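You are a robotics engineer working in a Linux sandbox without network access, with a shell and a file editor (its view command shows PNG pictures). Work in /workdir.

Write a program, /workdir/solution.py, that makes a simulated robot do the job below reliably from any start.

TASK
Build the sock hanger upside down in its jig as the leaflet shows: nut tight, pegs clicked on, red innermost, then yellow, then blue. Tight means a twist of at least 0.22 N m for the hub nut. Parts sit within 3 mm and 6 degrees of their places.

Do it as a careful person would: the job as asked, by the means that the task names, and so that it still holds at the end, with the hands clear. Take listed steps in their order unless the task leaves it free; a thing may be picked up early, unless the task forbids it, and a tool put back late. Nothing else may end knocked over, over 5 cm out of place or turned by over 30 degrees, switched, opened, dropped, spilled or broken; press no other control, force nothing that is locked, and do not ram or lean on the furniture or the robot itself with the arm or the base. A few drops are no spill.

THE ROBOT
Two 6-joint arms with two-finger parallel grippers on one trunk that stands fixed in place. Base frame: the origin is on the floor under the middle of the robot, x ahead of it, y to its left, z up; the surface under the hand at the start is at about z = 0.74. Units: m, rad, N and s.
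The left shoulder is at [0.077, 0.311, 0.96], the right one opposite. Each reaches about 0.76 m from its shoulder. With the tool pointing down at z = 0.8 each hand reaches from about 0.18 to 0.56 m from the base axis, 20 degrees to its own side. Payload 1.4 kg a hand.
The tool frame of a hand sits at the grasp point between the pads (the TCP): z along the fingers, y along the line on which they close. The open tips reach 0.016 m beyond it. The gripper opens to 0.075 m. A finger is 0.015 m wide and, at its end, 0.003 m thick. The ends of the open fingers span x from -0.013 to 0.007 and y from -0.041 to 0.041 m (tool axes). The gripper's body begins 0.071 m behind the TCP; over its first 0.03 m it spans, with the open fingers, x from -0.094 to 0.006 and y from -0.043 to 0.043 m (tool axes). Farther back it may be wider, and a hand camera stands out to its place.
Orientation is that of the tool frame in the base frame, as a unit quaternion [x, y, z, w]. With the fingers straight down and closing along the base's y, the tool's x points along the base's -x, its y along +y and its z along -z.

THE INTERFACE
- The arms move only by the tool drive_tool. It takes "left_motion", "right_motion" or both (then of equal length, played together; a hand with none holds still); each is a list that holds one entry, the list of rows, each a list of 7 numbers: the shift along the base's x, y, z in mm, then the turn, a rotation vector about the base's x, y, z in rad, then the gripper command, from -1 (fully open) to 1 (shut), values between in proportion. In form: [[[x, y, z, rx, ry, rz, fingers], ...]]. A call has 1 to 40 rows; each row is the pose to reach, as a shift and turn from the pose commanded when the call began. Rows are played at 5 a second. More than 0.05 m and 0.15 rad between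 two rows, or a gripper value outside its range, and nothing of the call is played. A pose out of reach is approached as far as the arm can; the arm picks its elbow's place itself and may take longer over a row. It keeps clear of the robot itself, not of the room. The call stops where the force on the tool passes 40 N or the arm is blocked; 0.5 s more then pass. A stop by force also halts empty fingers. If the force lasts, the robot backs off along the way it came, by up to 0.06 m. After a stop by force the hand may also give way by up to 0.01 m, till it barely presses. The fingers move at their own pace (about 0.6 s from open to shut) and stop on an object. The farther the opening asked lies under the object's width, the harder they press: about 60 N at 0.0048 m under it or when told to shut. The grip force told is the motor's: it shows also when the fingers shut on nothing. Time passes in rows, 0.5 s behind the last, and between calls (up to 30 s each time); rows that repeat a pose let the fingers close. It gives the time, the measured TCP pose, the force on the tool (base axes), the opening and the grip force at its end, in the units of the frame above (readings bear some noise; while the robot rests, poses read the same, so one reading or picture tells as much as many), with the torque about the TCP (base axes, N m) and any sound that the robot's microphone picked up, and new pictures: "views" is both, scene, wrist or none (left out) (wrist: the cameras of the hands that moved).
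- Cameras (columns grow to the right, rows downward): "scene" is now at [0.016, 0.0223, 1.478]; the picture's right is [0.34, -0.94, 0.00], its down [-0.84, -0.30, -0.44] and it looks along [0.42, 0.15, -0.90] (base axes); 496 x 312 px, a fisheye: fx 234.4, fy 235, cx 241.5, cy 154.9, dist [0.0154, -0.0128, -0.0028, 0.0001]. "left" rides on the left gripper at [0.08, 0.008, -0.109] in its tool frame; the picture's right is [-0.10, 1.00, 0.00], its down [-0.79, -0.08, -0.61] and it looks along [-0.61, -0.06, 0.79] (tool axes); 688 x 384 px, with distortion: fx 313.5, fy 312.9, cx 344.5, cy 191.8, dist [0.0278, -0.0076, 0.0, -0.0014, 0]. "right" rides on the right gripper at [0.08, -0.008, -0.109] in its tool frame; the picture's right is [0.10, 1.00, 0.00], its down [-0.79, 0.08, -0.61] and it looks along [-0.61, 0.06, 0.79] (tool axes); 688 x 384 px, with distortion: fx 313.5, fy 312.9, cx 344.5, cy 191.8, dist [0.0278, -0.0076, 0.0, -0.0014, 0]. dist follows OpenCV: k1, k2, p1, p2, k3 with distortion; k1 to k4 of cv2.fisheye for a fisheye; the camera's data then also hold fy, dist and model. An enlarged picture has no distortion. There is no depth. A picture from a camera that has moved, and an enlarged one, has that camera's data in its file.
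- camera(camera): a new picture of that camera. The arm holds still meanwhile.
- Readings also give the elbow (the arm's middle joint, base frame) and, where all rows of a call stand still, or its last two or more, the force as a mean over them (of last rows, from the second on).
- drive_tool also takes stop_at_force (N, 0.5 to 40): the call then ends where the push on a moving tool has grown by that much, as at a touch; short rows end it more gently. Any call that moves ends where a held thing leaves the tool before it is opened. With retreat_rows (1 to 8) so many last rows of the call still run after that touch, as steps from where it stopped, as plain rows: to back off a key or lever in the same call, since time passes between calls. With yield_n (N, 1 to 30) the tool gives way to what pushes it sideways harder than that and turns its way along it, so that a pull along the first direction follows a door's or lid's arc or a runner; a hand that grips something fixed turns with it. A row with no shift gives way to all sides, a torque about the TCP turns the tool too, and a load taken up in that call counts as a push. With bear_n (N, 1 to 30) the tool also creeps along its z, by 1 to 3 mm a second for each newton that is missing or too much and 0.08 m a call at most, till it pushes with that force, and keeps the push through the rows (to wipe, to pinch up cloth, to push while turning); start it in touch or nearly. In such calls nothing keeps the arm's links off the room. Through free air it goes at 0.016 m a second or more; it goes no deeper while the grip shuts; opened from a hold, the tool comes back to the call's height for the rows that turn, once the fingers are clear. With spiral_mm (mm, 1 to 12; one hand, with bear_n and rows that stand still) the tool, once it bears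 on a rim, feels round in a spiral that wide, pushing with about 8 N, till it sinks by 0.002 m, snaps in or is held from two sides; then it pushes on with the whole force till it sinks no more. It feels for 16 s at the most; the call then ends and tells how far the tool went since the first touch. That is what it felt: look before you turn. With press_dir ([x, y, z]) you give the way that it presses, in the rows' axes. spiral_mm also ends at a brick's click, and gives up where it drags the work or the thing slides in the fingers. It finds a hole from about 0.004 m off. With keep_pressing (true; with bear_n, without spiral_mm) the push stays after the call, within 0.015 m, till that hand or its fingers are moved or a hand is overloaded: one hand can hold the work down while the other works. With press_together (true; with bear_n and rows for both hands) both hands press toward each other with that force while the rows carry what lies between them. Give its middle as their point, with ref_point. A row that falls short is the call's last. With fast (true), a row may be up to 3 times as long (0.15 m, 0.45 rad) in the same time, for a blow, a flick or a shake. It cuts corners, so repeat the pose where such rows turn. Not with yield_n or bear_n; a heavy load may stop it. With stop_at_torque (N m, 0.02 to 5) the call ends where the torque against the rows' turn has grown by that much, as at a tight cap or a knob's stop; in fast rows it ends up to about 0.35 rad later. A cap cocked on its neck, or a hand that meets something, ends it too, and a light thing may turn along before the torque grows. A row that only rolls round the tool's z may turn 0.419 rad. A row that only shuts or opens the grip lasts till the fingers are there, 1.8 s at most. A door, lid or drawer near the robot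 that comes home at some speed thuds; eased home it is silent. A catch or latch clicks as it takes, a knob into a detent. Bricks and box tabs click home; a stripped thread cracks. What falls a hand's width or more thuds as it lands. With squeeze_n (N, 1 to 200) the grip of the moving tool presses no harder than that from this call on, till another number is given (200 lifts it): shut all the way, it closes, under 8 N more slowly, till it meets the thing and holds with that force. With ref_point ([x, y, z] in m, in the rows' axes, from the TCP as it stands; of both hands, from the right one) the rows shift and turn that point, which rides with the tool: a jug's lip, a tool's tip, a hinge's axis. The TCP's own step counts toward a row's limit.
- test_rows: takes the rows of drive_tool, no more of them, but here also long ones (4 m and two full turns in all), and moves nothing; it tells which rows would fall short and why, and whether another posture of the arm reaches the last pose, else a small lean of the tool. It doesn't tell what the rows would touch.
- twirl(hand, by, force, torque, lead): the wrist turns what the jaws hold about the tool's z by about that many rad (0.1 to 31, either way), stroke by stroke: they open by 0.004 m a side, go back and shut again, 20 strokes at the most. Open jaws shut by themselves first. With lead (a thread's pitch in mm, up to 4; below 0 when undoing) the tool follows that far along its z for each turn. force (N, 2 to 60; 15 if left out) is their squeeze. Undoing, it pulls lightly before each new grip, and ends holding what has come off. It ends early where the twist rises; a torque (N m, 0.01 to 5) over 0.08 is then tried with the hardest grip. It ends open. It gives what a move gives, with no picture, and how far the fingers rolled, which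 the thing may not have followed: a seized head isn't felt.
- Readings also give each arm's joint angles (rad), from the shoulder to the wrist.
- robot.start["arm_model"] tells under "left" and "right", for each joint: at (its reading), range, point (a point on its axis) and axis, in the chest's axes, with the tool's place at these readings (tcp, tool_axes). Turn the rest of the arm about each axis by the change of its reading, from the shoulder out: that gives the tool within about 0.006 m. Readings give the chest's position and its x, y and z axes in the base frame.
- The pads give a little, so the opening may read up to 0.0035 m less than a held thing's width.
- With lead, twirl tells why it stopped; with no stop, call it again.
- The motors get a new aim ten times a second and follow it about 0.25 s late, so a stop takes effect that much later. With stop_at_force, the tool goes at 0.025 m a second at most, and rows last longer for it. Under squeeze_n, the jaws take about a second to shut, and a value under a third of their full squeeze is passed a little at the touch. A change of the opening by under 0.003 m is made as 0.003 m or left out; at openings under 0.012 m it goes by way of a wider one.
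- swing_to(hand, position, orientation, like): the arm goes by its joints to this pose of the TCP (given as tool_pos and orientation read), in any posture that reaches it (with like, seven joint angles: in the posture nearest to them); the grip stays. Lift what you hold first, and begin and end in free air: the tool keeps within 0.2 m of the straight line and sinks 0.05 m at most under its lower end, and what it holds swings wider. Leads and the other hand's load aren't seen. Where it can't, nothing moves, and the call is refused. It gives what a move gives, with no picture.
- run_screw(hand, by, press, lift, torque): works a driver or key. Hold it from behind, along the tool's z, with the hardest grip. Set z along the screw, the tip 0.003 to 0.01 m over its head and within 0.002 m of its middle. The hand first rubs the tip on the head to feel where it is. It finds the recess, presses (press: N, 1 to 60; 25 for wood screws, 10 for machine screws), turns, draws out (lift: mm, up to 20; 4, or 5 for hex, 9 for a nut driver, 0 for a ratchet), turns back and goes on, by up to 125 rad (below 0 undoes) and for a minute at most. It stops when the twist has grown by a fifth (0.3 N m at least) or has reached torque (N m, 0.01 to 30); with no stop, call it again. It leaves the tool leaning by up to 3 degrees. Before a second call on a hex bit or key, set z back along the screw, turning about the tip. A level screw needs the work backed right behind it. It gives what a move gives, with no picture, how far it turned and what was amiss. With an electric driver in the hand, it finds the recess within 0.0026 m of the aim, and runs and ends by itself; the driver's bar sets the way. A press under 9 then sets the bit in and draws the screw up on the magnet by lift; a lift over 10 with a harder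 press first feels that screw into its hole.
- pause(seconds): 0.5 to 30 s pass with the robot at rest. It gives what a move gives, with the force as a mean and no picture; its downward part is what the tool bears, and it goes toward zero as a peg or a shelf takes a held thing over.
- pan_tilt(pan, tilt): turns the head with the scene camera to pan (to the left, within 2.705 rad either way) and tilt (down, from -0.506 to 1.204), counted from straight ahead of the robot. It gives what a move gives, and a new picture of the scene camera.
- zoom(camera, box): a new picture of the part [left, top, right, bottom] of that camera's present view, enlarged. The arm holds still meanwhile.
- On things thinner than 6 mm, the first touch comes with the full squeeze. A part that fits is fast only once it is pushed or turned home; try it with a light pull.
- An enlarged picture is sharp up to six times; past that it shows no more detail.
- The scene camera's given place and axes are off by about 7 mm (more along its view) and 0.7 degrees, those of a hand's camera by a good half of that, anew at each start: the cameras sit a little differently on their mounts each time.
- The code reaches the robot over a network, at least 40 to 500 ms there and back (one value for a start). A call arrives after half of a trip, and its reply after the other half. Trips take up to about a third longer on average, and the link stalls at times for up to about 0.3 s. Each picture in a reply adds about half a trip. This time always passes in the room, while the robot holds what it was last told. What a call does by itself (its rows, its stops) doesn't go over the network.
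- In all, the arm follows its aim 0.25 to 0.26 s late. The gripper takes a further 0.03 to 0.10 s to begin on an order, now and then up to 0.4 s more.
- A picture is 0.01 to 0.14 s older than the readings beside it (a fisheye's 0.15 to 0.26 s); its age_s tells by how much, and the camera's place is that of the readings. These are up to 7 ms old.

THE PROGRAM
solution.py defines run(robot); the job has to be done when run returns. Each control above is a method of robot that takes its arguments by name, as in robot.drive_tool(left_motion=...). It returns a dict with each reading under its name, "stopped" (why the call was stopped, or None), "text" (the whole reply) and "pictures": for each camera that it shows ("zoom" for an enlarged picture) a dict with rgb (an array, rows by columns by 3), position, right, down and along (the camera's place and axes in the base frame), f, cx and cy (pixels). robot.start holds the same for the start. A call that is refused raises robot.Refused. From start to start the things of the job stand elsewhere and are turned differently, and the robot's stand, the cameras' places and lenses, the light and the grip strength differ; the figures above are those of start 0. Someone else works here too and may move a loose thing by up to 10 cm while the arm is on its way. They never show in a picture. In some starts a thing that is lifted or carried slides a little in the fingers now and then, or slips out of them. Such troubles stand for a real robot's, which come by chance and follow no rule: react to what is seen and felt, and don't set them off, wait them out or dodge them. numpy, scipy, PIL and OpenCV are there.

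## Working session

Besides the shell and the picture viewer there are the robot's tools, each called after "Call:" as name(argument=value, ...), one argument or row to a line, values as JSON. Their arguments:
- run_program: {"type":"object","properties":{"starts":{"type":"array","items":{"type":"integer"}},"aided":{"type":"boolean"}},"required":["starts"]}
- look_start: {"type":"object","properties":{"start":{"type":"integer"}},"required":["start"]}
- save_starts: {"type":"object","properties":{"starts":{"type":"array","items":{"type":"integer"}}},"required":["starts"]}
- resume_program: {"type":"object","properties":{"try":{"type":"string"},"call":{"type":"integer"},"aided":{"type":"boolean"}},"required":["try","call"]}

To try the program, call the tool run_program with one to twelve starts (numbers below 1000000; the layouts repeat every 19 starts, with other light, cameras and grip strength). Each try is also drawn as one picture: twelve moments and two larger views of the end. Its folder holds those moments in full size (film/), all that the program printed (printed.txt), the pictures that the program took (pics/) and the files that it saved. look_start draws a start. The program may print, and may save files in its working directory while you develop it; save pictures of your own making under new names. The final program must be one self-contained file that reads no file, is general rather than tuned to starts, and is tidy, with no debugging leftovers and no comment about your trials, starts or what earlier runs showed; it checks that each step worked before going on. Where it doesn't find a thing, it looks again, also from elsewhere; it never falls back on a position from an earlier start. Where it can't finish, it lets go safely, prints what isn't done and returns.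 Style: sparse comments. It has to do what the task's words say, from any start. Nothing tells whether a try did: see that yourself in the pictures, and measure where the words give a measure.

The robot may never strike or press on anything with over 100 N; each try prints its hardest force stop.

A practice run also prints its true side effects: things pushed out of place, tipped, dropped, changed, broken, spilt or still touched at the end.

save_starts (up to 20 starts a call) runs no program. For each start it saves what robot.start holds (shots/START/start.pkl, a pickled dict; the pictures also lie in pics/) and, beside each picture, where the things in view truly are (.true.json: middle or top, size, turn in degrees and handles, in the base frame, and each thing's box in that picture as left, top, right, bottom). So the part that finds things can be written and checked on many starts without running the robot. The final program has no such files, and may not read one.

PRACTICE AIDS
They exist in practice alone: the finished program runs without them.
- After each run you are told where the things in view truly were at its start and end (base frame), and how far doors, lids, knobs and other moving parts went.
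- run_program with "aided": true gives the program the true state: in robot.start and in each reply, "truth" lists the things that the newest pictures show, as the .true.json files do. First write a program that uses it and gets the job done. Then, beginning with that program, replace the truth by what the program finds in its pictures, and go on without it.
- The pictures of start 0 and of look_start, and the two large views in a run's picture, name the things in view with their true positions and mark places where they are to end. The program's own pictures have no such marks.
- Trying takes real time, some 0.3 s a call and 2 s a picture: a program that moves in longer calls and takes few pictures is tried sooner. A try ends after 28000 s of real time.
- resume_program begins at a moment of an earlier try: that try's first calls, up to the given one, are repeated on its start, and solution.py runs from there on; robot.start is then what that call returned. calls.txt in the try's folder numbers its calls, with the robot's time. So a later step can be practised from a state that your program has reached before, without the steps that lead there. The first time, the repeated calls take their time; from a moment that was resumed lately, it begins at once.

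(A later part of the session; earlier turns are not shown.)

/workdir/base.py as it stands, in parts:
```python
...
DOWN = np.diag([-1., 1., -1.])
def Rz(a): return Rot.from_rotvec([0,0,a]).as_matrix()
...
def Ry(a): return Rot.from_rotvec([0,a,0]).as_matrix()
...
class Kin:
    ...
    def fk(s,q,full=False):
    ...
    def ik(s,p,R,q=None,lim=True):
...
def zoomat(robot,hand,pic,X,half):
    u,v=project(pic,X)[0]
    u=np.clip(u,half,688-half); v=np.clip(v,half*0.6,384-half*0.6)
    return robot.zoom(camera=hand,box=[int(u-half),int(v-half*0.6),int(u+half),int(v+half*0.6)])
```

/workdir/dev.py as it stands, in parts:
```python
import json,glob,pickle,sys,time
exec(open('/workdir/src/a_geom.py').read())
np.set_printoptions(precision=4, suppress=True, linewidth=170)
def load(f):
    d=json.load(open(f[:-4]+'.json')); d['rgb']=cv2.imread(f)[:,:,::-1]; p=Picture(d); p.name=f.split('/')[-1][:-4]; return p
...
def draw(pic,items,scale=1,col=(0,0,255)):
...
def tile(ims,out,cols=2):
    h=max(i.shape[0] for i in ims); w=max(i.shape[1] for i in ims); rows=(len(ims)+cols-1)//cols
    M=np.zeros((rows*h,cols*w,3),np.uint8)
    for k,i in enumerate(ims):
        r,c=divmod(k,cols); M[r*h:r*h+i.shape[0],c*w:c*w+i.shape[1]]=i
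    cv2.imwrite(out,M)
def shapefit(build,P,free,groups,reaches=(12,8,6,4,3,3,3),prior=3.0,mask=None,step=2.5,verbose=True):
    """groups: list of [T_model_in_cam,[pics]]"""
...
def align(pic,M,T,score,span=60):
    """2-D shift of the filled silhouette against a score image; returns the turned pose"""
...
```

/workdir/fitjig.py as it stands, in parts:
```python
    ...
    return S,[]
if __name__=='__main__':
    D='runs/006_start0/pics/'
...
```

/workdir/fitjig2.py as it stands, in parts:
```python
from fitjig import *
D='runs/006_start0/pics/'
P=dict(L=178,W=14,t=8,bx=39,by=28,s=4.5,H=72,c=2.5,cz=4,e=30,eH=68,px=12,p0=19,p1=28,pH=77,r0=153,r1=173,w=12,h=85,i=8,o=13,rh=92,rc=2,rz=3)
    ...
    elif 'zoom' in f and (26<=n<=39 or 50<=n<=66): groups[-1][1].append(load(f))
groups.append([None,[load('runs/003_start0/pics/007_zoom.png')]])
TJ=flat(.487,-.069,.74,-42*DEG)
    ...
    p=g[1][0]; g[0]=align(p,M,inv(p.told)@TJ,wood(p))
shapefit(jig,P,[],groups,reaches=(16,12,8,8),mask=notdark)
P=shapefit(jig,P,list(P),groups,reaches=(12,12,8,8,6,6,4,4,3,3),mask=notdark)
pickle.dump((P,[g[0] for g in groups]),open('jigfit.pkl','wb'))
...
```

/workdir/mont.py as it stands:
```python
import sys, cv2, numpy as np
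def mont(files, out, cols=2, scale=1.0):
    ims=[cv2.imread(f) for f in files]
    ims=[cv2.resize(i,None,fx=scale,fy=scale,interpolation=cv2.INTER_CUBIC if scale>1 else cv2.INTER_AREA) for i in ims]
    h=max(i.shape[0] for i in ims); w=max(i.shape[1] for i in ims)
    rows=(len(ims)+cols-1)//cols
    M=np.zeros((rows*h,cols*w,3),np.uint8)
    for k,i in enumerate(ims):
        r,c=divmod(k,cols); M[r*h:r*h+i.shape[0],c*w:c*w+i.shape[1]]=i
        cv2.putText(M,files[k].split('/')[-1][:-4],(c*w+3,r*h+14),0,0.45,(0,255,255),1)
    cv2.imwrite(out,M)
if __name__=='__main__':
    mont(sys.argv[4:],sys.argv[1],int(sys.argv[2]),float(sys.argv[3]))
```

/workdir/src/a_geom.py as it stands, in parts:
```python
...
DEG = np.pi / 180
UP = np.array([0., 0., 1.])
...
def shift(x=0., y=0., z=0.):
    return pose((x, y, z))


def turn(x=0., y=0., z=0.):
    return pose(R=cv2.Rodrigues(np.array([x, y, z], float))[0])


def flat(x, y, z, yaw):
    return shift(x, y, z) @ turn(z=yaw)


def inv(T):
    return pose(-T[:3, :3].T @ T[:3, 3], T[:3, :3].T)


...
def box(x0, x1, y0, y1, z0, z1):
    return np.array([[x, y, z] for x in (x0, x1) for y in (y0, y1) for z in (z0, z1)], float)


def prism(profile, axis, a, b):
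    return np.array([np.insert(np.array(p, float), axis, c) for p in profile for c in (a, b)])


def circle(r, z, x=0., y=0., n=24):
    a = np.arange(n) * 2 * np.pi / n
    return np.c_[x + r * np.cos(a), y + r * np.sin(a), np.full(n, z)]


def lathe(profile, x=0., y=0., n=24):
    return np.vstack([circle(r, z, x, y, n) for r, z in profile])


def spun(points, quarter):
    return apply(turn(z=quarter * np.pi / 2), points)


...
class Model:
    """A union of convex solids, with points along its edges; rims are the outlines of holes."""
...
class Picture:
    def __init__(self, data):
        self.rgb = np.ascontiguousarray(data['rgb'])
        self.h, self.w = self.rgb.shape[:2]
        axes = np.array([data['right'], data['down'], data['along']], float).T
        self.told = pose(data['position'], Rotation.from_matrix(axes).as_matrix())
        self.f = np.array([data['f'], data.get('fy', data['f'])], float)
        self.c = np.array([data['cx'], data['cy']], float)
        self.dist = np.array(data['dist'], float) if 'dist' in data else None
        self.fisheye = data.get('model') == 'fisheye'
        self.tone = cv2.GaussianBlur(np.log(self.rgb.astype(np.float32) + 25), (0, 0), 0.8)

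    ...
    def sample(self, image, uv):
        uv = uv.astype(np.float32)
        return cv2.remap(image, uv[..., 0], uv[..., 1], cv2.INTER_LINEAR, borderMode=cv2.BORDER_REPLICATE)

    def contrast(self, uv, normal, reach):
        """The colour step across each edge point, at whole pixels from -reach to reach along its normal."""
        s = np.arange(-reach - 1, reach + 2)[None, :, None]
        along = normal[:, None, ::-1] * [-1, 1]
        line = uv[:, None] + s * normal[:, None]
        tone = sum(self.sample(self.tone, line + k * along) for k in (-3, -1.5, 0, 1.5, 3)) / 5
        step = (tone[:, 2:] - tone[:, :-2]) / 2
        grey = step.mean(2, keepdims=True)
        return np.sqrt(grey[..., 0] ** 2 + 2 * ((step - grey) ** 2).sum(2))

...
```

View /workdir/v/a.png

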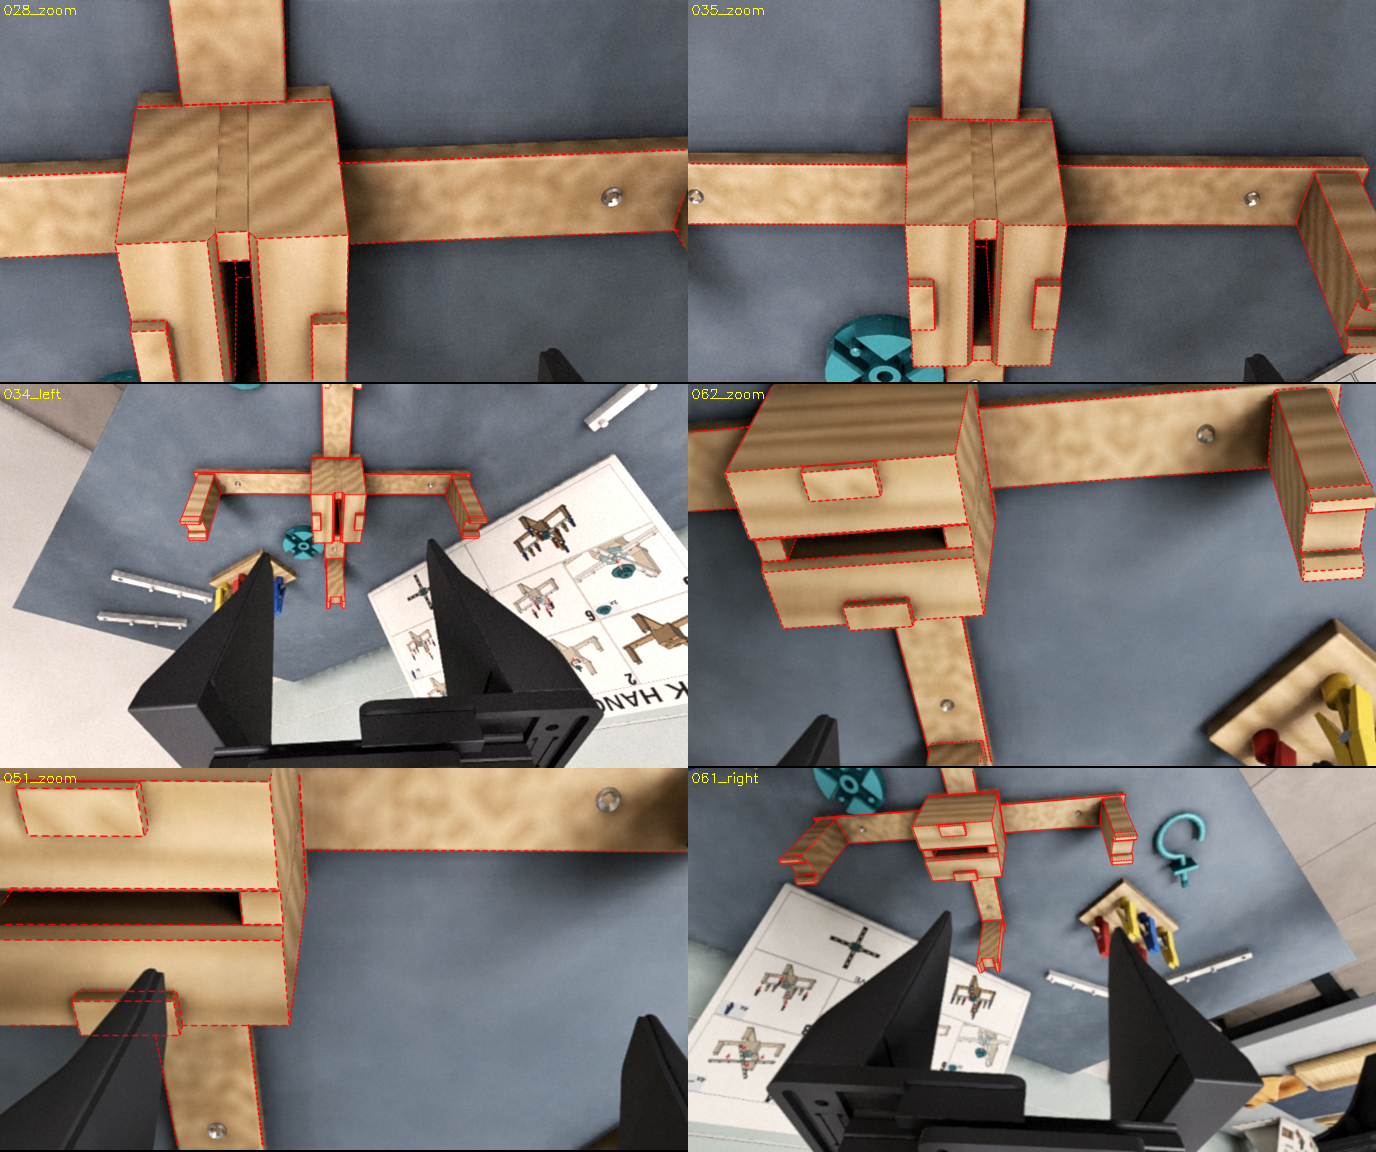

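```bash
cd /workdir; cat >> base.py <<'EOF'
class JA:
    def __init__(s,robot,hand):
        s.robot=robot; s.h=hand; s.K=Kin(robot.start,hand); s.last=robot.start; s.g=-1
        s.cp,s.cR=s.pose(); s.qc=s.K.ik(s.cp,s.cR)[0]; s.log=[]
    def pose(s): return np.array(s.last[s.h+'_tool_pos']), Rot.from_quat(s.last[s.h+'_orientation']).as_matrix()
    def play(s,qs,**kw):
        for i in range(0,len(qs),40):
            rows=[]
            for q in qs[i:i+40]:
                p,R=s.K.fk(q); rows.append([float(x) for x in (*((p-s.cp)*1000),*Rot.from_matrix(R@s.cR.T).as_rotvec(),s.g)])
            s.last=s.robot.drive_tool(**{s.h+'_motion':[rows]},views='none',**kw)
            s.cp,s.cR,s.qc=p,R,q
            s.log.append(dict(qc=q,r={k:v for k,v in s.last.items() if k not in('pictures','truth')}))
            if s.last['stopped'] or 'reach' in s.last['text']: print(s.last['text'])
    def goq(s,q,hold=1,**kw):
        q=np.clip(q,s.K.lo+.02,s.K.hi-.02)
        n=int(np.ceil(max(1,np.abs(q-s.qc).max()/.06)))
        s.play([s.qc+(q-s.qc)*k/n for k in range(1,n+1)]+[q]*hold,**kw)
    def go(s,p,R):
        q,e=s.K.ik(np.array(p),R,s.qc)
        if e>1e-3: print('unreachable',p,e,q)
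        s.goq(q)
    def shot(s): return s.robot.camera(camera=s.h)['pictures'][s.h]
EOF
cat base.py > solution.py; cat >> solution.py <<'EOF'
def run(robot):
    L=JA(robot,'left'); Rr=JA(robot,'right')
    rng=np.random.default_rng(0)
    def tp(az,tilt): return Rz(np.radians(az))@Ry(-np.radians(tilt))@DOWN
    # pegs from the side
    L.go([.40,.36,.93],tp(-80,30))
    L.go([.43,.27,.875],tp(-86,42)); pic=L.shot(); zoomat(robot,'left',pic,[.44,.21,.79],110)
    L.go([.36,.22,.90],tp(-20,35))
    L.go([.385,.20,.868],tp(-15,40)); pic=L.shot(); zoomat(robot,'left',pic,[.44,.2,.79],120)
    L.go([.36,.22,.95],tp(-20,35))
    # leaflet
    L.go([.55,.10,1.0],tp(-25,55)); pic=L.shot()
    for b in ([200,60,372,156],[330,60,502,156],[200,140,372,236],[330,140,502,236]): robot.zoom(camera='left',box=b)
    # joints
    L.go([.40,.02,.96],tp(-35,14)); q0=L.qc.copy()
    for j in range(6):
        for k,d in enumerate([.08,.004,.004,-.004,-.004,-.004,-.004,-.004,-.008,-.008,-.008,-.01,-.02,-.08,0,.01,.01,.01,.01,.01,.018]):
            q=L.qc.copy(); q[j]+=d; L.goq(q)
            if k in (0,5,9,12,13,15,18,20): L.shot(); L.log[-1]['shot']=True
    for i in range(25):
        L.goq(q0+rng.uniform(-1,1,6)*[.2,.15,.15,.15,.3,.7]+[0,-.1,.1,-.05,0,0]); L.shot(); L.log[-1]['shot']=True
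    pickle.dump(L.log,open('log.pkl','wb'))
EOF
```

```text
(no output)
```

Call:
run_program(
  starts=[0],
)

```text
start 0: the program ran to its end; ended at 267 s after 240 calls; force stops 0; side effects: none; picture: runs/007_start0/film.png
truly, at the start (base frame, m): hanger hook middle [0.334, 0.129, 0.751], turned -25.0 degrees; hanger hub middle [0.534, -0.196, 0.747], turned -2.0 degrees; hanger arm middle [0.597, 0.262, 0.75], turned -72.0 degrees; hanger arm middle [0.449, -0.465, 0.75], turned 19.0 degrees; hanger arm middle [0.423, 0.373, 0.75], turned -12.0 degrees; hanger arm middle [0.475, -0.607, 0.75], turned 34.0 degrees; hub nut middle [0.318, -0.06, 0.75], turned 170.0 degrees; hanger peg middle [0.463, 0.227, 0.791], turned 4.0 degrees; hanger peg middle [0.56, -0.331, 0.791], turned -5.0 degrees; hanger peg middle [0.519, -0.284, 0.791], turned -5.0 degrees; hanger peg middle [0.469, 0.139, 0.791], turned 4.0 degrees; hanger peg middle [0.512, -0.371, 0.791], turned -5.0 degrees; hanger peg middle [0.421, 0.18, 0.791], turned 4.0 degrees; hanger peg middle [0.557, -0.375, 0.791], turned -5.0 degrees; hanger peg middle [0.424, 0.136, 0.791], turned 4.0 degrees; hanger peg middle [0.564, -0.287, 0.791], turned -5.0 degrees
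truly, at the end (base frame, m): hanger hook middle [0.334, 0.129, 0.751], turned -25.0 degrees; hanger hub middle [0.534, -0.196, 0.747], turned -2.0 degrees; hanger arm middle [0.597, 0.262, 0.75], turned -72.0 degrees; hanger arm middle [0.449, -0.465, 0.75], turned 19.0 degrees; hanger arm middle [0.475, -0.607, 0.75], turned 34.0 degrees; hub nut middle [0.318, -0.06, 0.75], turned 170.0 degrees; hanger peg middle [0.463, 0.227, 0.791], turned 4.0 degrees; hanger peg middle [0.56, -0.331, 0.791], turned -5.0 degrees; hanger peg middle [0.519, -0.284, 0.791], turned -5.0 degrees; hanger peg middle [0.469, 0.139, 0.791], turned 4.0 degrees; hanger peg middle [0.512, -0.371, 0.791], turned -5.0 degrees; hanger peg middle [0.421, 0.18, 0.791], turned 4.0 degrees; hanger peg middle [0.557, -0.375, 0.791], turned -5.0 degrees; hanger peg middle [0.424, 0.136, 0.791], turned 4.0 degrees; hanger peg middle [0.564, -0.287, 0.791], turned -5.0 degrees; hanger peg middle [0.516, -0.327, 0.791], turned -5.0 degrees
```

```bash
cd /workdir; ls runs/007_start0; cat runs/007_start0/printed.txt | head; python3 mont.py v/a.png 2 1 $(ls runs/007_start0/pics/*zoom.png); python3 - <<'EOF'
from base import *
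st=pickle.load(open('shots/0/start.pkl','rb')); K=Kin(st,'left')
log=pickle.load(open('runs/007_start0/log.pkl','rb'))
print(len(log))
for k,l in enumerate(log):
    r=l['r']; q=np.array(r['left_joint angles'])[K.USE]
    p,R,J,_=K.fk(q,True)
    tau=J.T@np.r_[r['left_force'],r['left_wrist_torque']]
    if k<50 or k>132: print(k,((q-l['qc'])*1000).round(0),tau.round(2),((p-r['left_tool_pos'])*1000).round(1))
EOF
```

```text
calls.txt
film
film.png
log.pkl
pics
printed.txt
solution.py
158
0 [ -7. -19.  17.  10.  20.  19.] [-0.04  0.58  1.96  1.51  0.24  0.36] [-0.1 -0.1  0. ]
1 [ -6. -21.  -7.  13.  23.  -9.] [-0.23 -1.34 -1.13 -0.15 -0.08 -0.05] [-0.3 -0.6 -0.1]
2 [ -9.  17. -15.  17. -14. -11.] [-0.36 -0.61 -2.03 -1.21  0.17 -0.16] [-0.1 -0.2 -0.8]
3 [ -6. -11. -18.  27. -11. -10.] [-0.76 -0.98 -1.03 -0.3   0.35 -0.18] [-0.2 -0.3 -0.5]
4 [  9.  10.  25. -18.  16.  15.] [ 0.51  1.15  1.69  0.57 -0.24  0.17] [ 0.2 -0.1 -0.3]
5 [ -6. -17.  15.  25.  -2.  -9.] [-0.45  1.25  3.27  2.24  0.18 -0.1 ] [-0.  -0.  -0.2]
6 [ -6. -26.  27. -16. -12. -10.] [-0.29  1.87  3.63  2.79  0.06 -0.13] [-0.   0.3  0.1]
7 [ -2. -22.  21. -10.  -9.  -7.] [-0.26  1.65  3.48  2.74  0.07 -0.16] [-0.1 -0.4 -0.3]
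8 [ -6. -22.  20.  -9.  -9.  -3.] [-0.49  1.82  3.84  3.05  0.14 -0.17] [-0.  -0.  -0.2]
9 [ -6. -17.  16.  -7.  -9.  -3.] [-0.29  1.89  3.88  3.05  0.11 -0.12] [-0.2 -0.5 -0.3]
10 [ -2. -17.  14.  -5.  -9.  -3.] [-0.29  2.06  3.72  2.79  0.09 -0.11] [-0.5 -0.4 -0.2]
11 [ -2. -19.  16.  -7.  -9.  -3.] [-0.22  0.54  1.31  1.1   0.05 -0.09] [0.2 0.1 0.2]
12 [  2. -19.  16.  -7.  -9.  -3.] [ 0.14  0.39  1.39  1.33 -0.08 -0.05] [-0.2 -0.2  0.2]
13 [  4. -19.  16.  -7.  -9.  -3.] [ 0.12  0.25  0.64  0.55 -0.04  0.02] [-0.  -0.2  0.3]
14 [  7. -17.  14.  -5.  -9.  -3.] [ 0.37  0.69  1.72  1.48 -0.15 -0.03] [-0.2 -0.  -0.1]
15 [  6. -17.  14.  -5.  -9.  -3.] [ 0.01  0.84  1.77  1.4  -0.01 -0.04] [-0.  -0.1 -0.2]
16 [  5. -17.  14.  -5.  -9.  -3.] [ 0.07  0.31  1.15  1.09 -0.06  0.01] [-0.1  0.   0.1]
17 [  6. -17.  14.  -5.  -9.  -3.] [ 0.23  0.06  0.82  0.88 -0.1   0.06] [-0.4 -0.1 -0.1]
18 [  8. -17.  13.  -5.  -9.  -3.] [ 0.54  0.53  1.47  1.31 -0.24  0.03] [-0.5 -0.4  0.1]
19 [  5. -15.  11.  -5.  -9.  -2.] [ 0.55  0.58  1.54  1.33 -0.21 -0.  ] [-0.4 -0.7 -0.1]
20 [  1. -13.   7.  -3.  -9.  -0.] [ 0.15 -0.26  0.2   0.38 -0.06 -0.01] [-0.1 -0.1  0.1]
21 [  1. -13.   7.  -3.  -9.  -2.] [ 0.48  0.3   0.97  0.91 -0.2   0.1 ] [-0.1 -0.1  0.1]
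22 [ -4. -13.   7.  -3.  -9.  -0.] [-0.06  0.07  0.64  0.67 -0.01 -0.04] [-0.2 -0.2  0.1]
23 [ -8. -13.   9.  -3.  -9.  -0.] [-0.53  0.77  1.12  0.74  0.21 -0.11] [-0.6 -0.2 -0.5]
24 [ -8. -13.   9.  -3.  -9.  -2.] [-0.17  0.72  1.22  0.88  0.04 -0.04] [-0.3 -0.2 -0.4]
25 [ -8. -13.   9.  -3.  -9.  -2.] [-0.37  0.92  1.53  1.12  0.15 -0.09] [-0.3 -0.2 -0.6]
26 [ -9. -13.   9.  -3.  -9.  -2.] [-0.09  0.93  1.59  1.16  0.03 -0.05] [-0.2 -0.2 -0.5]
27 [ -6. -15.  11.  -5.  -9.  -2.] [-0.55  0.12  0.87  0.91  0.19 -0.11] [ 0.1 -0.1 -0. ]
28 [ -6. -22.   7.  -0.  -7.  -2.] [-0.54  0.53  1.6   1.45  0.16 -0.07] [0.1 0.4 0.1]
29 [ -6. -26.   7.  -0.  -7.  -2.] [-0.43  0.59  1.78  1.65  0.12 -0.1 ] [0.1 0.4 0.1]
30 [ -6. -21.   6.  -0.  -7.  -2.] [-0.29  1.05  2.47  2.07  0.02 -0.09] [0.  0.2 0.1]
31 [ -6. -17.   7.  -0.  -7.  -2.] [-0.48 -0.33  0.28  0.58  0.16 -0.06] [-0.1  0.4  0.1]
32 [ -6. -13.   6.  -0.  -7.  -2.] [-0.01  0.49  1.36  1.19  0.01 -0.07] [0.1 0.2 0.3]
33 [-6. -7.  6. -0. -7. -2.] [-0.26  1.36  2.35  1.72  0.08 -0.1 ] [ 0.1  0.3 -0.5]
34 [-6. -5.  9. -2. -7. -2.] [-0.28 -0.42 -0.83 -0.64  0.07 -0.05] [-0.   0.3 -0.6]
35 [-6. -1.  7. -0. -7. -2.] [-0.06  0.39  0.52  0.28 -0.02 -0.03] [-0.1  0.4 -0.1]
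36 [-6.  7.  7. -0. -7. -2.] [-0.41  0.96  1.15  0.65  0.15 -0.1 ] [-0.2  0.4 -0.2]
37 [-6. 15.  7. -0. -7. -2.] [-0.23  1.25  1.08  0.34  0.02 -0.05] [-0.2  0.4 -0.3]
38 [-6. 21.  7. -2. -7. -2.] [-0.37  0.68  0.32 -0.14  0.06 -0.04] [0.3 0.  0.5]
39 [-6. 31.  7. -2. -7. -2.] [-0.19  1.19  0.59 -0.17  0.02 -0.05] [0.3 0.  0.4]
40 [-6. 30.  9. -3. -7. -2.] [-0.42  1.39  0.27 -0.66  0.13 -0.06] [0.1 0.1 0.3]
41 [-6. 19. 14. -7. -9. -2.] [-0.57  1.27  0.83  0.06  0.18 -0.08] [-0.1 -0.1 -0.4]
42 [-6. 19. 14. -7. -9. -2.] [-0.13  1.13  0.74  0.04  0.02 -0.04] [-0.1  0.  -0.4]
43 [-6.  9. 14. -7. -9. -2.] [-0.37  1.2   1.19  0.49  0.09 -0.09] [ 0.1  0.2 -0.3]
44 [-6.  1. 13. -7. -9. -2.] [-0.16  1.44  1.74  0.94 -0.01 -0.05] [ 0.3  0.1 -0.6]
45 [-6. -9. 13. -7. -7. -2.] [-0.54  0.49  1.21  1.02  0.17 -0.11] [ 0.4  0.2 -0.5]
46 [ -6. -19.  13.  -5.  -7.  -2.] [-0.58  0.94  2.39  2.03  0.16 -0.13] [-0.   0.5 -0.5]
47 [ -6. -17.  11.  -3.  -9.  -2.] [-0.3   1.21  3.03  2.56  0.12 -0.1 ] [-0.1  0.1 -0.4]
48 [ -4. -26.  11.  -3.  -7.  -2.] [ 0.04  0.03  0.98  1.1  -0.04 -0.05] [-0.3 -0.3 -0.1]
49 [ -6. -22. -12.  -5.  -7.  -2.] [ 0.08 -1.14 -1.11 -0.47 -0.09 -0.02] [ 0.5 -0.  -0.4]
133 [ -8.  21.  24.  12. -14. -12.] [-0.37  1.04  0.6   0.12  0.04 -0.12] [-0.5 -0.7 -0.1]
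134 [  0. -23. -13. -13.  -4.  15.] [-0.53 -0.74 -0.34  0.1   0.27  0.02] [-0.1 -0.2 -0.1]
135 [ -9.  26. -15.  18. -15. -13.] [-0.06 -1.15 -2.72 -2.08  0.07 -0.1 ] [-0.5 -0.5 -0.5]
136 [  1. -25.  34.   5.   8. -14.] [ 0.12  1.96  3.73  3.03  0.01 -0.19] [ 0.1  0.2 -0.2]
137 [ -8. -15. -16.  -8.   6. -12.] [-0.23 -1.21 -1.15 -0.35  0.2  -0.08] [-0.3  0.  -0.1]
138 [-10. -13.  24.   9.  11.  17.] [-0.69  0.95  1.73  1.36  0.26  0.07] [-0.2 -0.1 -0.3]
139 [  6. -15. -15.  19.  -7.  -2.] [ 0.27 -1.16 -1.23 -0.44 -0.11 -0.05] [-0.5 -0.1 -0.2]
140 [-10.  24.  19. -11.   9. -12.] [-0.49  1.59  1.01 -0.09  0.39 -0.14] [-0.1  0.3 -0.3]
141 [  5. -22. -13.  13. -16.  19.] [ 0.35 -1.05 -0.59  0.09 -0.05  0.05] [-0.  -0.   0.1]
142 [ -7.  24.  15. -11.  15.   9.] [-0.37  1.42  1.27  0.37  0.19  0.05] [-0.1  0.1  0.1]
143 [ -9.  11.  23.  17. -13. -16.] [-0.45  1.96  1.88  0.85  0.29 -0.18] [-0.1 -0.  -0.1]
144 [  3. -18. -13.  21. -18. -13.] [-0.03 -1.09 -1.02 -0.39 -0.09 -0.03] [-0.5  0.1 -0.7]
145 [ -1. -25.  -9. -20.  -4. -12.] [-0.16 -0.95 -0.95 -0.48  0.02 -0.02] [-0.1 -0.3  0.5]
146 [ -4.  27. -16. -10.  11.  17.] [-0.25 -1.19 -3.04 -2.52  0.07  0.27] [ 0.2  0.  -0. ]
147 [ -0. -20. -14.  -8.  19.  16.] [ 0.26 -0.86 -0.45  0.08 -0.17  0.07] [ 0.2  0.2 -0.2]
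148 [ -7. -27.  29.   2. -23. -13.] [-0.74  1.96  3.95  3.21  0.07 -0.47] [-0.5 -0.5 -0.4]
149 [  5. -22. -12.   7.  14.  16.] [ 0.22 -1.29 -0.98 -0.07  0.04  0.09] [ 0.3  0.4 -0.5]
150 [ -6. -12.  30.   3.  11. -12.] [-0.43  0.93  1.43  1.02  0.33 -0.24] [-0.2 -0.1 -0.6]
151 [  9.  31. -11.  15. -11.  16.] [ 1.4  -1.5  -3.62 -2.85 -0.4  -0.17] [-0.6  0.  -1. ]
152 [ -2.  20.   1. -10. -16. -12.] [ 0.43 -1.35 -3.38 -2.58  0.01 -0.35] [0.2 0.1 0.1]
153 [  4.  26. -13. -13.  14. -14.] [ 0.24 -1.6  -3.77 -2.91 -0.06 -0.18] [-0.1 -0.9 -0.1]
154 [ -9.  22.  20.  14. -20. -13.] [-0.16  2.02  1.59  0.53 -0.   -0.09] [-0.3  0.3 -0.7]
155 [  5. -17.  -8. -13. -15. -11.] [ 0.33 -0.85 -0.79 -0.38 -0.14 -0.03] [-0.3 -0.5  0.3]
156 [ -8.  28. -13. -15. -16.  18.] [ 0.56 -1.02 -3.06 -2.65 -0.12 -0.12] [-0.4 -0.5  0.2]
157 [  5. -26.  27. -14.  16. -15.] [ 0.55  1.8   3.67  2.92  0.09 -0.35] [ 0.1  0.1 -0.2]
```

View /workdir/v/a.png

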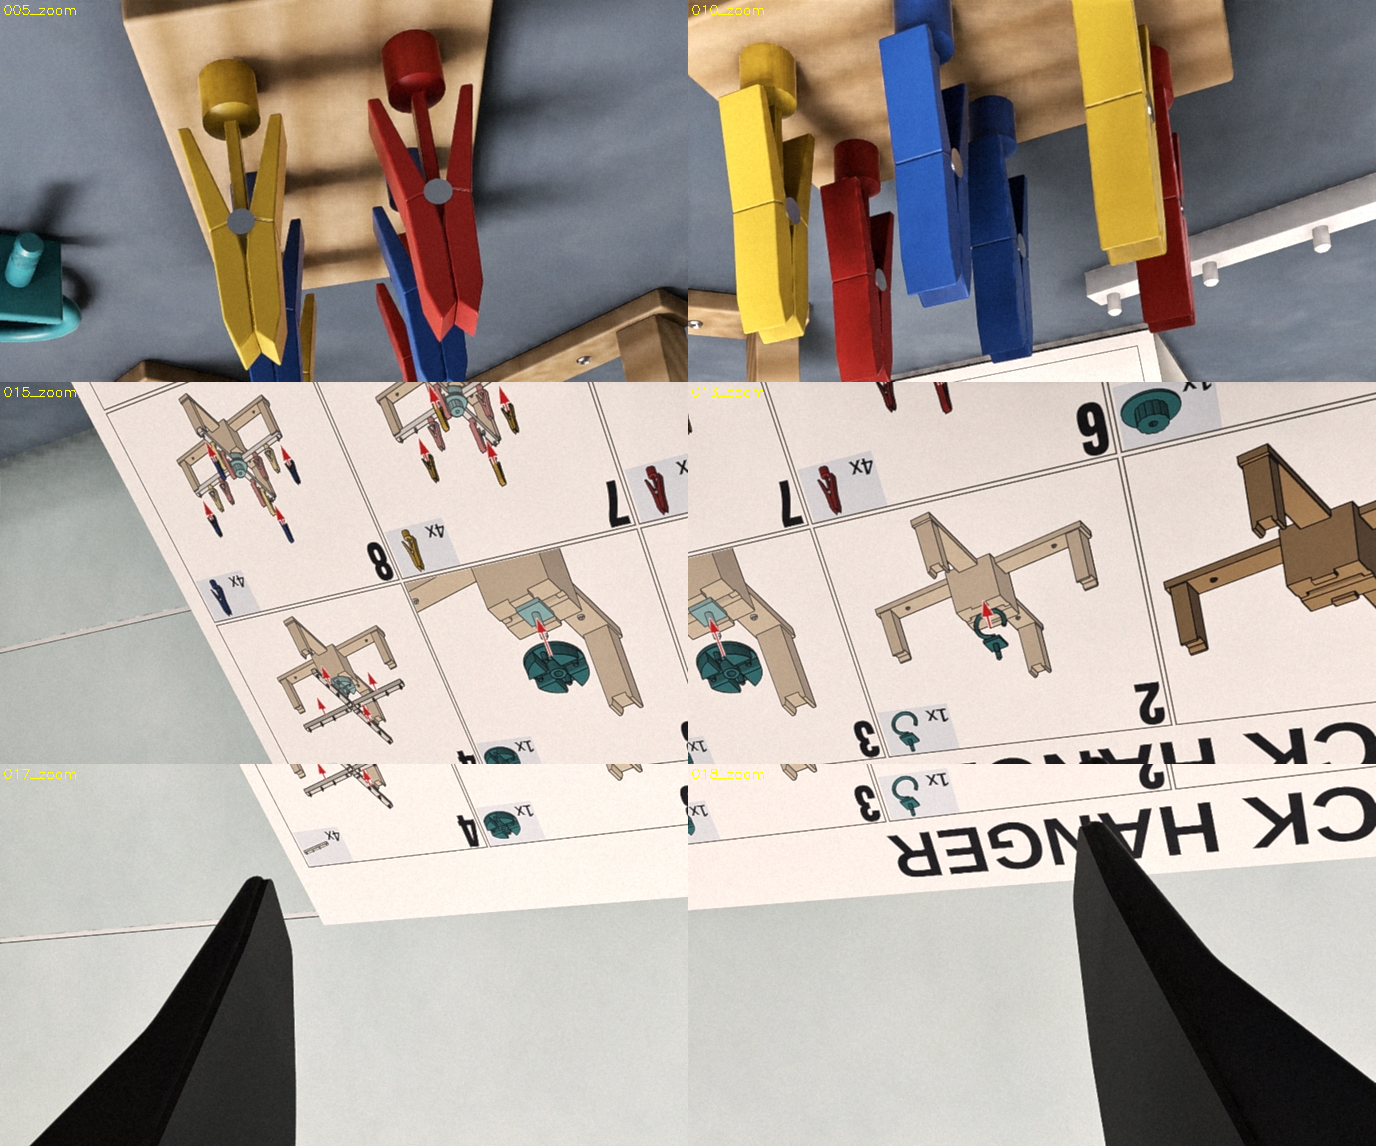

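```bash
cd /workdir; sed -i 's/^P=dict(.*/P=dict(L=179,W=16,t=10,bx=38.6,by=30.6,s=4.3,H=80.2,c=2.3,cz=3.2,e=29.3,eH=76.7,px=12,p0=20.5,p1=30.6,pH=84.4,r0=153,r1=173,w=14,h=89,i=8.3,o=14.3,rh=97.5,rc=2.3,rz=4.2)/; s/^TJ=.*/TJ=flat(.487,-.069,.74,-42*DEG); old=pickle.load(open("jigfit.pkl","rb"))[1]/; s/g\[0\]=align(p.*/T=old.pop(0); T[:3,3]*=.992; g[0]=T@shift(z=-.010)/; s/reaches=(16,12,8,8)/reaches=(6,4)/; s/reaches=(12,12,8,8,6,6,4,4,3,3)/reaches=(8,6,6,4,4,3,3)/; s/open(.jigfit.pkl.,.wb.)/open("jigfit2.pkl","wb")/' fitjig2.py; python3 fitjig2.py | head -4
cat > fitparts.py <<'EOF'
from dev import *
D='runs/006_start0/pics/'; D7='runs/007_start0/pics/'
def ns(P): return type('P',(),P)
def arm(P):
    g=ns(P); S=[box(-g.L,g.L,-g.W,g.W,0,g.H)]
    for x in (g.x1,g.x2,g.x3): S.append(lathe([(g.r,g.H),(g.r,g.T-g.c),(g.r-g.c,g.T)],x,0,16))
    return S,[(circle(g.hr,g.H,g.hx,0,16),UP)]
def hub(P):
    g=ns(P); S=[lathe([(g.R,0),(g.R,g.f)],n=48),lathe([(g.br,g.f),(g.br,g.bh)],n=32)]
    def arc(w,z):
        a=np.linspace(np.arcsin(w/g.R),np.arccos(w/g.R),7); return np.r_[np.c_[g.R*np.cos(a),g.R*np.sin(a),np.full(7,z)],[[w,w,z]]]
    for q in range(4):
        S.append(spun(np.vstack([arc(g.w,g.f),arc(g.w,g.H-g.cz),arc(g.w+g.c,g.H)]),q))
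        S.append(spun(lathe([(g.pr,g.f),(g.pr,g.ph-g.pz),(g.pr-g.pc,g.ph)],g.px,0,16),q))
    return S,[(circle(g.hr,g.bh),UP)]
def nut(P):
    g=ns(P); return [lathe([(g.R,0),(g.R,g.f)],n=48),lathe([(g.r,g.f),(g.r,g.H)],n=32)],[(circle(g.hr,g.H),UP)]
def hook(P):
    g=ns(P); e=g.e
    S=[np.vstack([box(-g.F,g.F,-g.F+e,g.F-e,e,g.t-e),box(-g.F+e,g.F-e,-g.F,g.F,e,g.t-e),box(-g.F+e,g.F-e,-g.F+e,g.F-e,0,g.t)]),
       lathe([(g.r,g.t),(g.r,g.T-1),(g.r-1,g.T)],n=16),lathe([(g.w,0),(g.w,g.n)],n=16)]
    a=np.linspace(g.a0*.03,g.a1*.03,15); b=np.arange(12)*np.pi/6
    rings=[np.c_[(g.R+g.w*np.cos(b))*np.sin(t),g.w*np.sin(b),g.z+(g.R+g.w*np.cos(b))*np.cos(t)] for t in a]
    S+=[np.vstack(rings[i:i+2]) for i in range(14)]
    return S,[]
def peg(P):
    g=ns(P); S=[lathe([(g.r,0),(g.r,g.h)]),box(-g.sx,g.sx,-g.sy,g.sy,g.h,g.z1)]
    for q in (0,2):
        S.append(spun(prism([(g.a0,g.z0),(g.a1,g.z0b),(g.b1,g.z1),(g.b0,g.z1)],1,-g.y,g.y),q))
        S.append(spun(prism([(g.b0,g.z1),(g.b1,g.z1),(g.c1,g.z2),(g.d,g.z3),(g.c0,g.z4)],1,-g.y,g.y),q))
    S.append(lathe([(g.pr,-g.py),(g.pr,g.py)],n=16)[:,[0,2,1]]+[0,0,g.pz])
    return S,[]
def teal(p):
    t=p.tone; return np.clip((t[...,1]-t[...,0]-.2)/.1,-1,1)
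def white(p): return np.clip((p.rgb.min(2)-165.)/20,-1,1)
def prev(f):
    fs=sorted(glob.glob(f.rsplit('/',1)[0]+'/*.png')); i=fs.index(f)
    while 'zoom' in fs[i]: i-=1
    return fs[i]
def groupsfor(files,M,T,score):
    G=[]
    for f in files:
        p=load(f); full=load(prev(f)); T0=align(full,M,inv(p.told)@T,score(full),30); 
        G.append([align(p,M,T0,score(p),25),[p]])
    return G
if __name__=='__main__':
    ims=[]
    for build,P,fixed,files,T,score in [
        (arm,dict(L=80,W=7,H=14,x1=-14,x2=30,x3=74,r=2.6,T=21,c=.5,hr=3.4,hx=-68),['L'],[D+'003_zoom.png',D+'007_zoom.png'],flat(.423,.373,.74,-12*DEG),white),
        (hub,dict(R=31,f=4,br=8,bh=15,w=7.5,H=14,cz=2,c=2,pr=2.8,ph=14,pz=1,pc=1,px=21,hr=4.4),['R'],[D+'044_zoom.png',D+'048_zoom.png'],flat(.534,-.196,.74,-2*DEG),teal),
        (nut,dict(R=28,f=4,r=15,H=20,hr=3.8),['R','H'],[D+'024_zoom.png'],flat(.318,-.06,.74,0),teal),
        (hook,dict(F=14,t=5,e=.7,r=4,T=32,w=3.2,n=-12,a0=15,a1=185,R=25,z=-36),['F'],[D+'017_zoom.png',D+'021_zoom.png',D+'064_zoom.png'],flat(.334,.129,.751,-25*DEG)@turn(x=-80*DEG)@shift(z=.016),teal)]:
        M=Model(*build(P),step=1.5); G=groupsfor(files,M,T,score)
        shapefit(build,P,[],G,reaches=(24,16,12),step=1.5,verbose=False)
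        P=shapefit(build,P,[k for k in P if k not in fixed],G,reaches=(20,16,12,10,8,6,5,4,3,3),step=1.5,prior=2)
        M=Model(*build(P),step=1.5); ims+=[draw(g[1][0],[(M,g[0])]) for g in G]
    tile(ims,'v/a.png')
EOF
python3 fitparts.py
```

```text
fit [0.81, 0.89, 0.8, 0.86, 0.83, 0.9, 0.75, 0.83] med 0.36872617241763733
L=179.50(0.52) W=16.36(0.05) t=8.22(0.06) bx=38.97(0.11) by=30.86(0.09) s=4.31(0.02) H=78.94(0.23) c=2.26(0.03) cz=3.23(0.06) e=29.52(0.12) eH=75.48(0.24) px=12.17(0.05) p0=20.70(0.07) p1=30.81(0.09) pH=83.21(0.25) r0=154.08(0.44) r1=174.25(0.50) w=14.16(0.05) h=87.67(0.26) i=8.33(0.06) o=14.48(0.05) rh=96.40(0.28) rc=2.34(0.06) rz=4.20(0.15)
fit [0.89, 0.91, 0.89, 0.9, 0.87, 0.91, 0.84, 0.87] med 0.21431426778947188
W=7.22(0.04) H=12.68(0.46) x1=-16.41(0.38) x2=29.40(0.39) x3=73.90(0.39) r=3.03(0.07) T=21.34(0.67) c=-0.01(0.09) hr=3.61(0.10) hx=-66.87(0.18)
fit [0.93, 0.95] med 0.1253906434187495
f=4.07(0.27) br=8.38(0.02) bh=14.46(0.28) w=7.31(0.01) H=14.44(0.28) cz=1.98(0.05) c=1.36(0.01) pr=3.01(0.01) ph=13.49(0.28) pz=1.08(0.07) pc=1.02(0.02) px=21.34(0.02) hr=4.32(0.02)
fit [0.86, 0.91] med 0.14940558053943298
f=3.61(0.12) r=15.44(0.03) hr=4.05(0.04)
fit [0.82] med 0.1754693523833081
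t=5.10(0.04) e=0.01(0.03) r=4.10(0.03) T=33.82(0.10) w=3.64(0.02) n=-14.21(0.11) a0=13.43(0.12) a1=186.48(0.10) R=25.12(0.06) z=-37.59(0.11)
fit [0.73, 0.75, 0.82] med 0.47818245893702105
```

View /workdir/v/a.png

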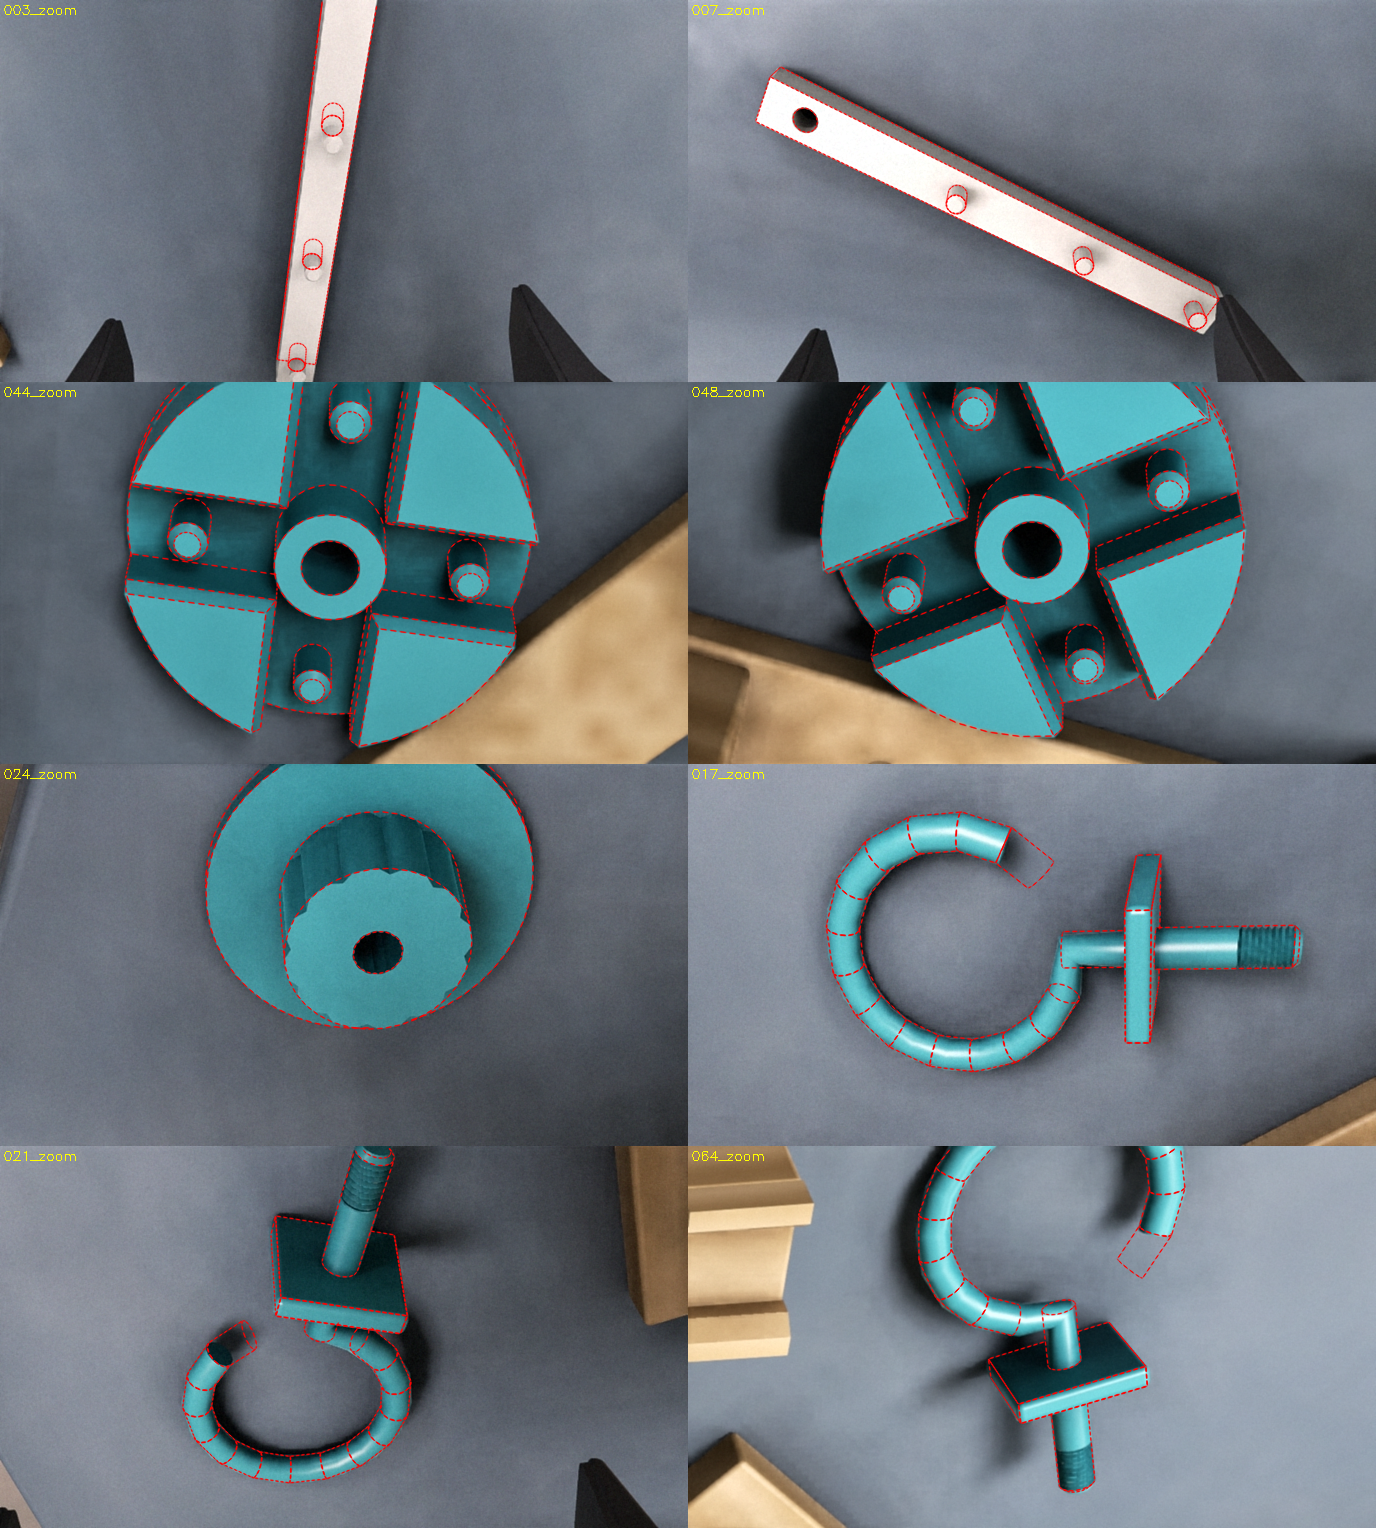

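```bash
cd /workdir; python3 - <<'EOF'
s=open('src/a_geom.py').read()
s=s.replace("self.tone = cv2.GaussianBlur(np.log(self.rgb.astype(np.float32) + 25), (0, 0), 0.8)","self.soft = cv2.GaussianBlur(self.rgb.astype(np.float32), (0, 0), 0.8)\n        self.tone = np.log(self.soft + 25)")
s=s.replace("""        tone = sum(self.sample(self.tone, line + k * along) for k in (-3, -1.5, 0, 1.5, 3)) / 5
        step = (tone[:, 2:] - tone[:, :-2]) / 2
""","""        value = sum(self.sample(self.soft, line + k * along) for k in (-3, -1.5, 0, 1.5, 3)) / 5
        step = (value[:, 2:] - value[:, :-2]) / 2 / (value.mean((1, 2), keepdims=True) + 25)
""")
open('src/a_geom.py','w').write(s)
EOF
python3 fitjig2.py | sed -n '3,4p'
cat > fitpeg.py <<'EOF'
from fitparts import *
P=dict(r=6.8,h=12,sx=1.3,sy=3,z0=19,z0b=19,a0=10,a1=12.5,b0=2,b1=8,z1=42,c1=6.5,z2=65,d=3,z3=74,c0=.3,z4=68,y=6,pr=3,py=6.2,pz=42)
def rack(P):
    S=[box(-P['rx'],P['rx'],-P['ry'],P['ry'],-P['rt'],0)]
    for x in (-1,1):
        for y in (-1,0,1): S+=[s+[x*P['dx'],y*P['dy'],P['dz']] for s in peg(P)[0]]
    return S,[]
P.update(rx=42,ry=66,rt=14,dx=22.5,dy=44,dz=0)
def col(p):
    r,g,b=np.moveaxis(p.tone,2,0); return np.clip((np.maximum.reduce([r-g-.45,b-g-.3,g-b-.5]))/.1,-.5,1)
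T=flat(.4435,.1815,.754,4*DEG)
M=Model(*rack(P),step=2); M2=Model(rack(P)[0][1:],step=5)
G=[]
for f in [D+'010_zoom.png',D+'014_zoom.png',D7+'005_zoom.png',D7+'010_zoom.png']:
    p=load(f); full=load(prev(f)); T0=align(full,M2,inv(p.told)@T,col(full),30); G.append([align(p,M2,T0,col(p),25),[p,full]])
shapefit(rack,P,['rx','ry'],G,reaches=(24,16,12,10),verbose=False,mask=notdark)
P=shapefit(rack,P,[k for k in P if k not in('z3','dz')],G,reaches=(16,12,10,8,6,5,4,3,3),prior=2,mask=notdark)
M=Model(*rack(P),step=2)
tile([draw(g[1][0],[(M,g[0])]) for g in G],'v/a.png')
EOF
python3 fitpeg.py; sed -i 's/a1=185/a1=173/; s/g.a1\*.03,15/g.a1*.03,14/; s/range(14)/range(13)/; s/x1=-14,x2=30,x3=74,r=2.6,T=21,c=.5,hr=3.4,hx=-68),\[.L.\],\[D+.003_zoom.png.,/x1=-16,x2=29,x3=74,r=3,T=21,c=.3,hr=3.4,hx=-67),["L","T"],[/; s/tile(ims,.v.a.png.)/tile(ims,"v\/b.png")/' fitparts.py; python3 fitparts.py
```

```text
L=179.39(0.52) W=16.27(0.05) t=8.28(0.06) bx=38.94(0.11) by=30.82(0.09) s=4.13(0.04) H=79.00(0.23) c=2.45(0.04) cz=4.22(0.13) e=29.54(0.11) eH=75.72(0.24) px=12.16(0.05) p0=20.72(0.07) p1=30.74(0.09) pH=83.31(0.25) r0=154.09(0.44) r1=174.20(0.50) w=14.16(0.05) h=87.61(0.26) i=8.36(0.06) o=14.45(0.05) rh=96.45(0.28) rc=2.33(0.06) rz=4.21(0.15)
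fit [0.89, 0.91, 0.89, 0.88, 0.87, 0.87, 0.84, 0.85] med 0.2110864279412793
r=6.84(0.02) h=12.28(0.06) sx=1.55(0.03) sy=2.75(0.05) z0=16.78(0.12) z0b=16.74(0.07) a0=9.47(0.07) a1=12.26(0.03) b0=1.26(0.05) b1=7.27(0.02) z1=44.16(0.05) c1=6.41(0.04) z2=65.43(0.26) d=3.89(0.03) c0=-0.62(0.09) z4=68.62(0.17) y=5.89(0.01) pr=3.23(0.03) py=6.34(0.04) pz=43.13(0.07) rx=41.71(0.05) ry=65.59(0.07) rt=12.41(0.21) dx=22.40(0.03) dy=43.89(0.05)
fit [0.87, 0.85, 0.82, 0.83] med 0.3397683305670368
W=7.14(0.04) H=12.33(0.17) x1=-17.36(0.39) x2=28.38(0.48) x3=73.65(0.61) r=3.10(0.08) c=-0.02(0.10) hr=3.67(0.09) hx=-67.07(0.17)
fit [0.95] med 0.07169121951670714
f=4.14(0.28) br=8.36(0.02) bh=14.52(0.29) w=7.33(0.01) H=14.52(0.28) cz=1.95(0.05) c=1.36(0.02) pr=3.01(0.02) ph=13.56(0.29) pz=3.37(0.24) pc=1.03(0.03) px=21.36(0.02) hr=4.38(0.02)
fit [0.86, 0.89] med 0.13183761103619707
f=3.60(0.12) r=15.45(0.03) hr=4.09(0.04)
fit [0.84] med 0.184659158618522
t=4.93(0.04) e=0.02(0.03) r=4.12(0.03) T=33.66(0.10) w=3.60(0.02) n=-14.07(0.11) a0=13.40(0.13) a1=174.04(0.12) R=25.00(0.06) z=-37.51(0.11)
fit [0.71, 0.73, 0.78] med 0.5278239614328164
```

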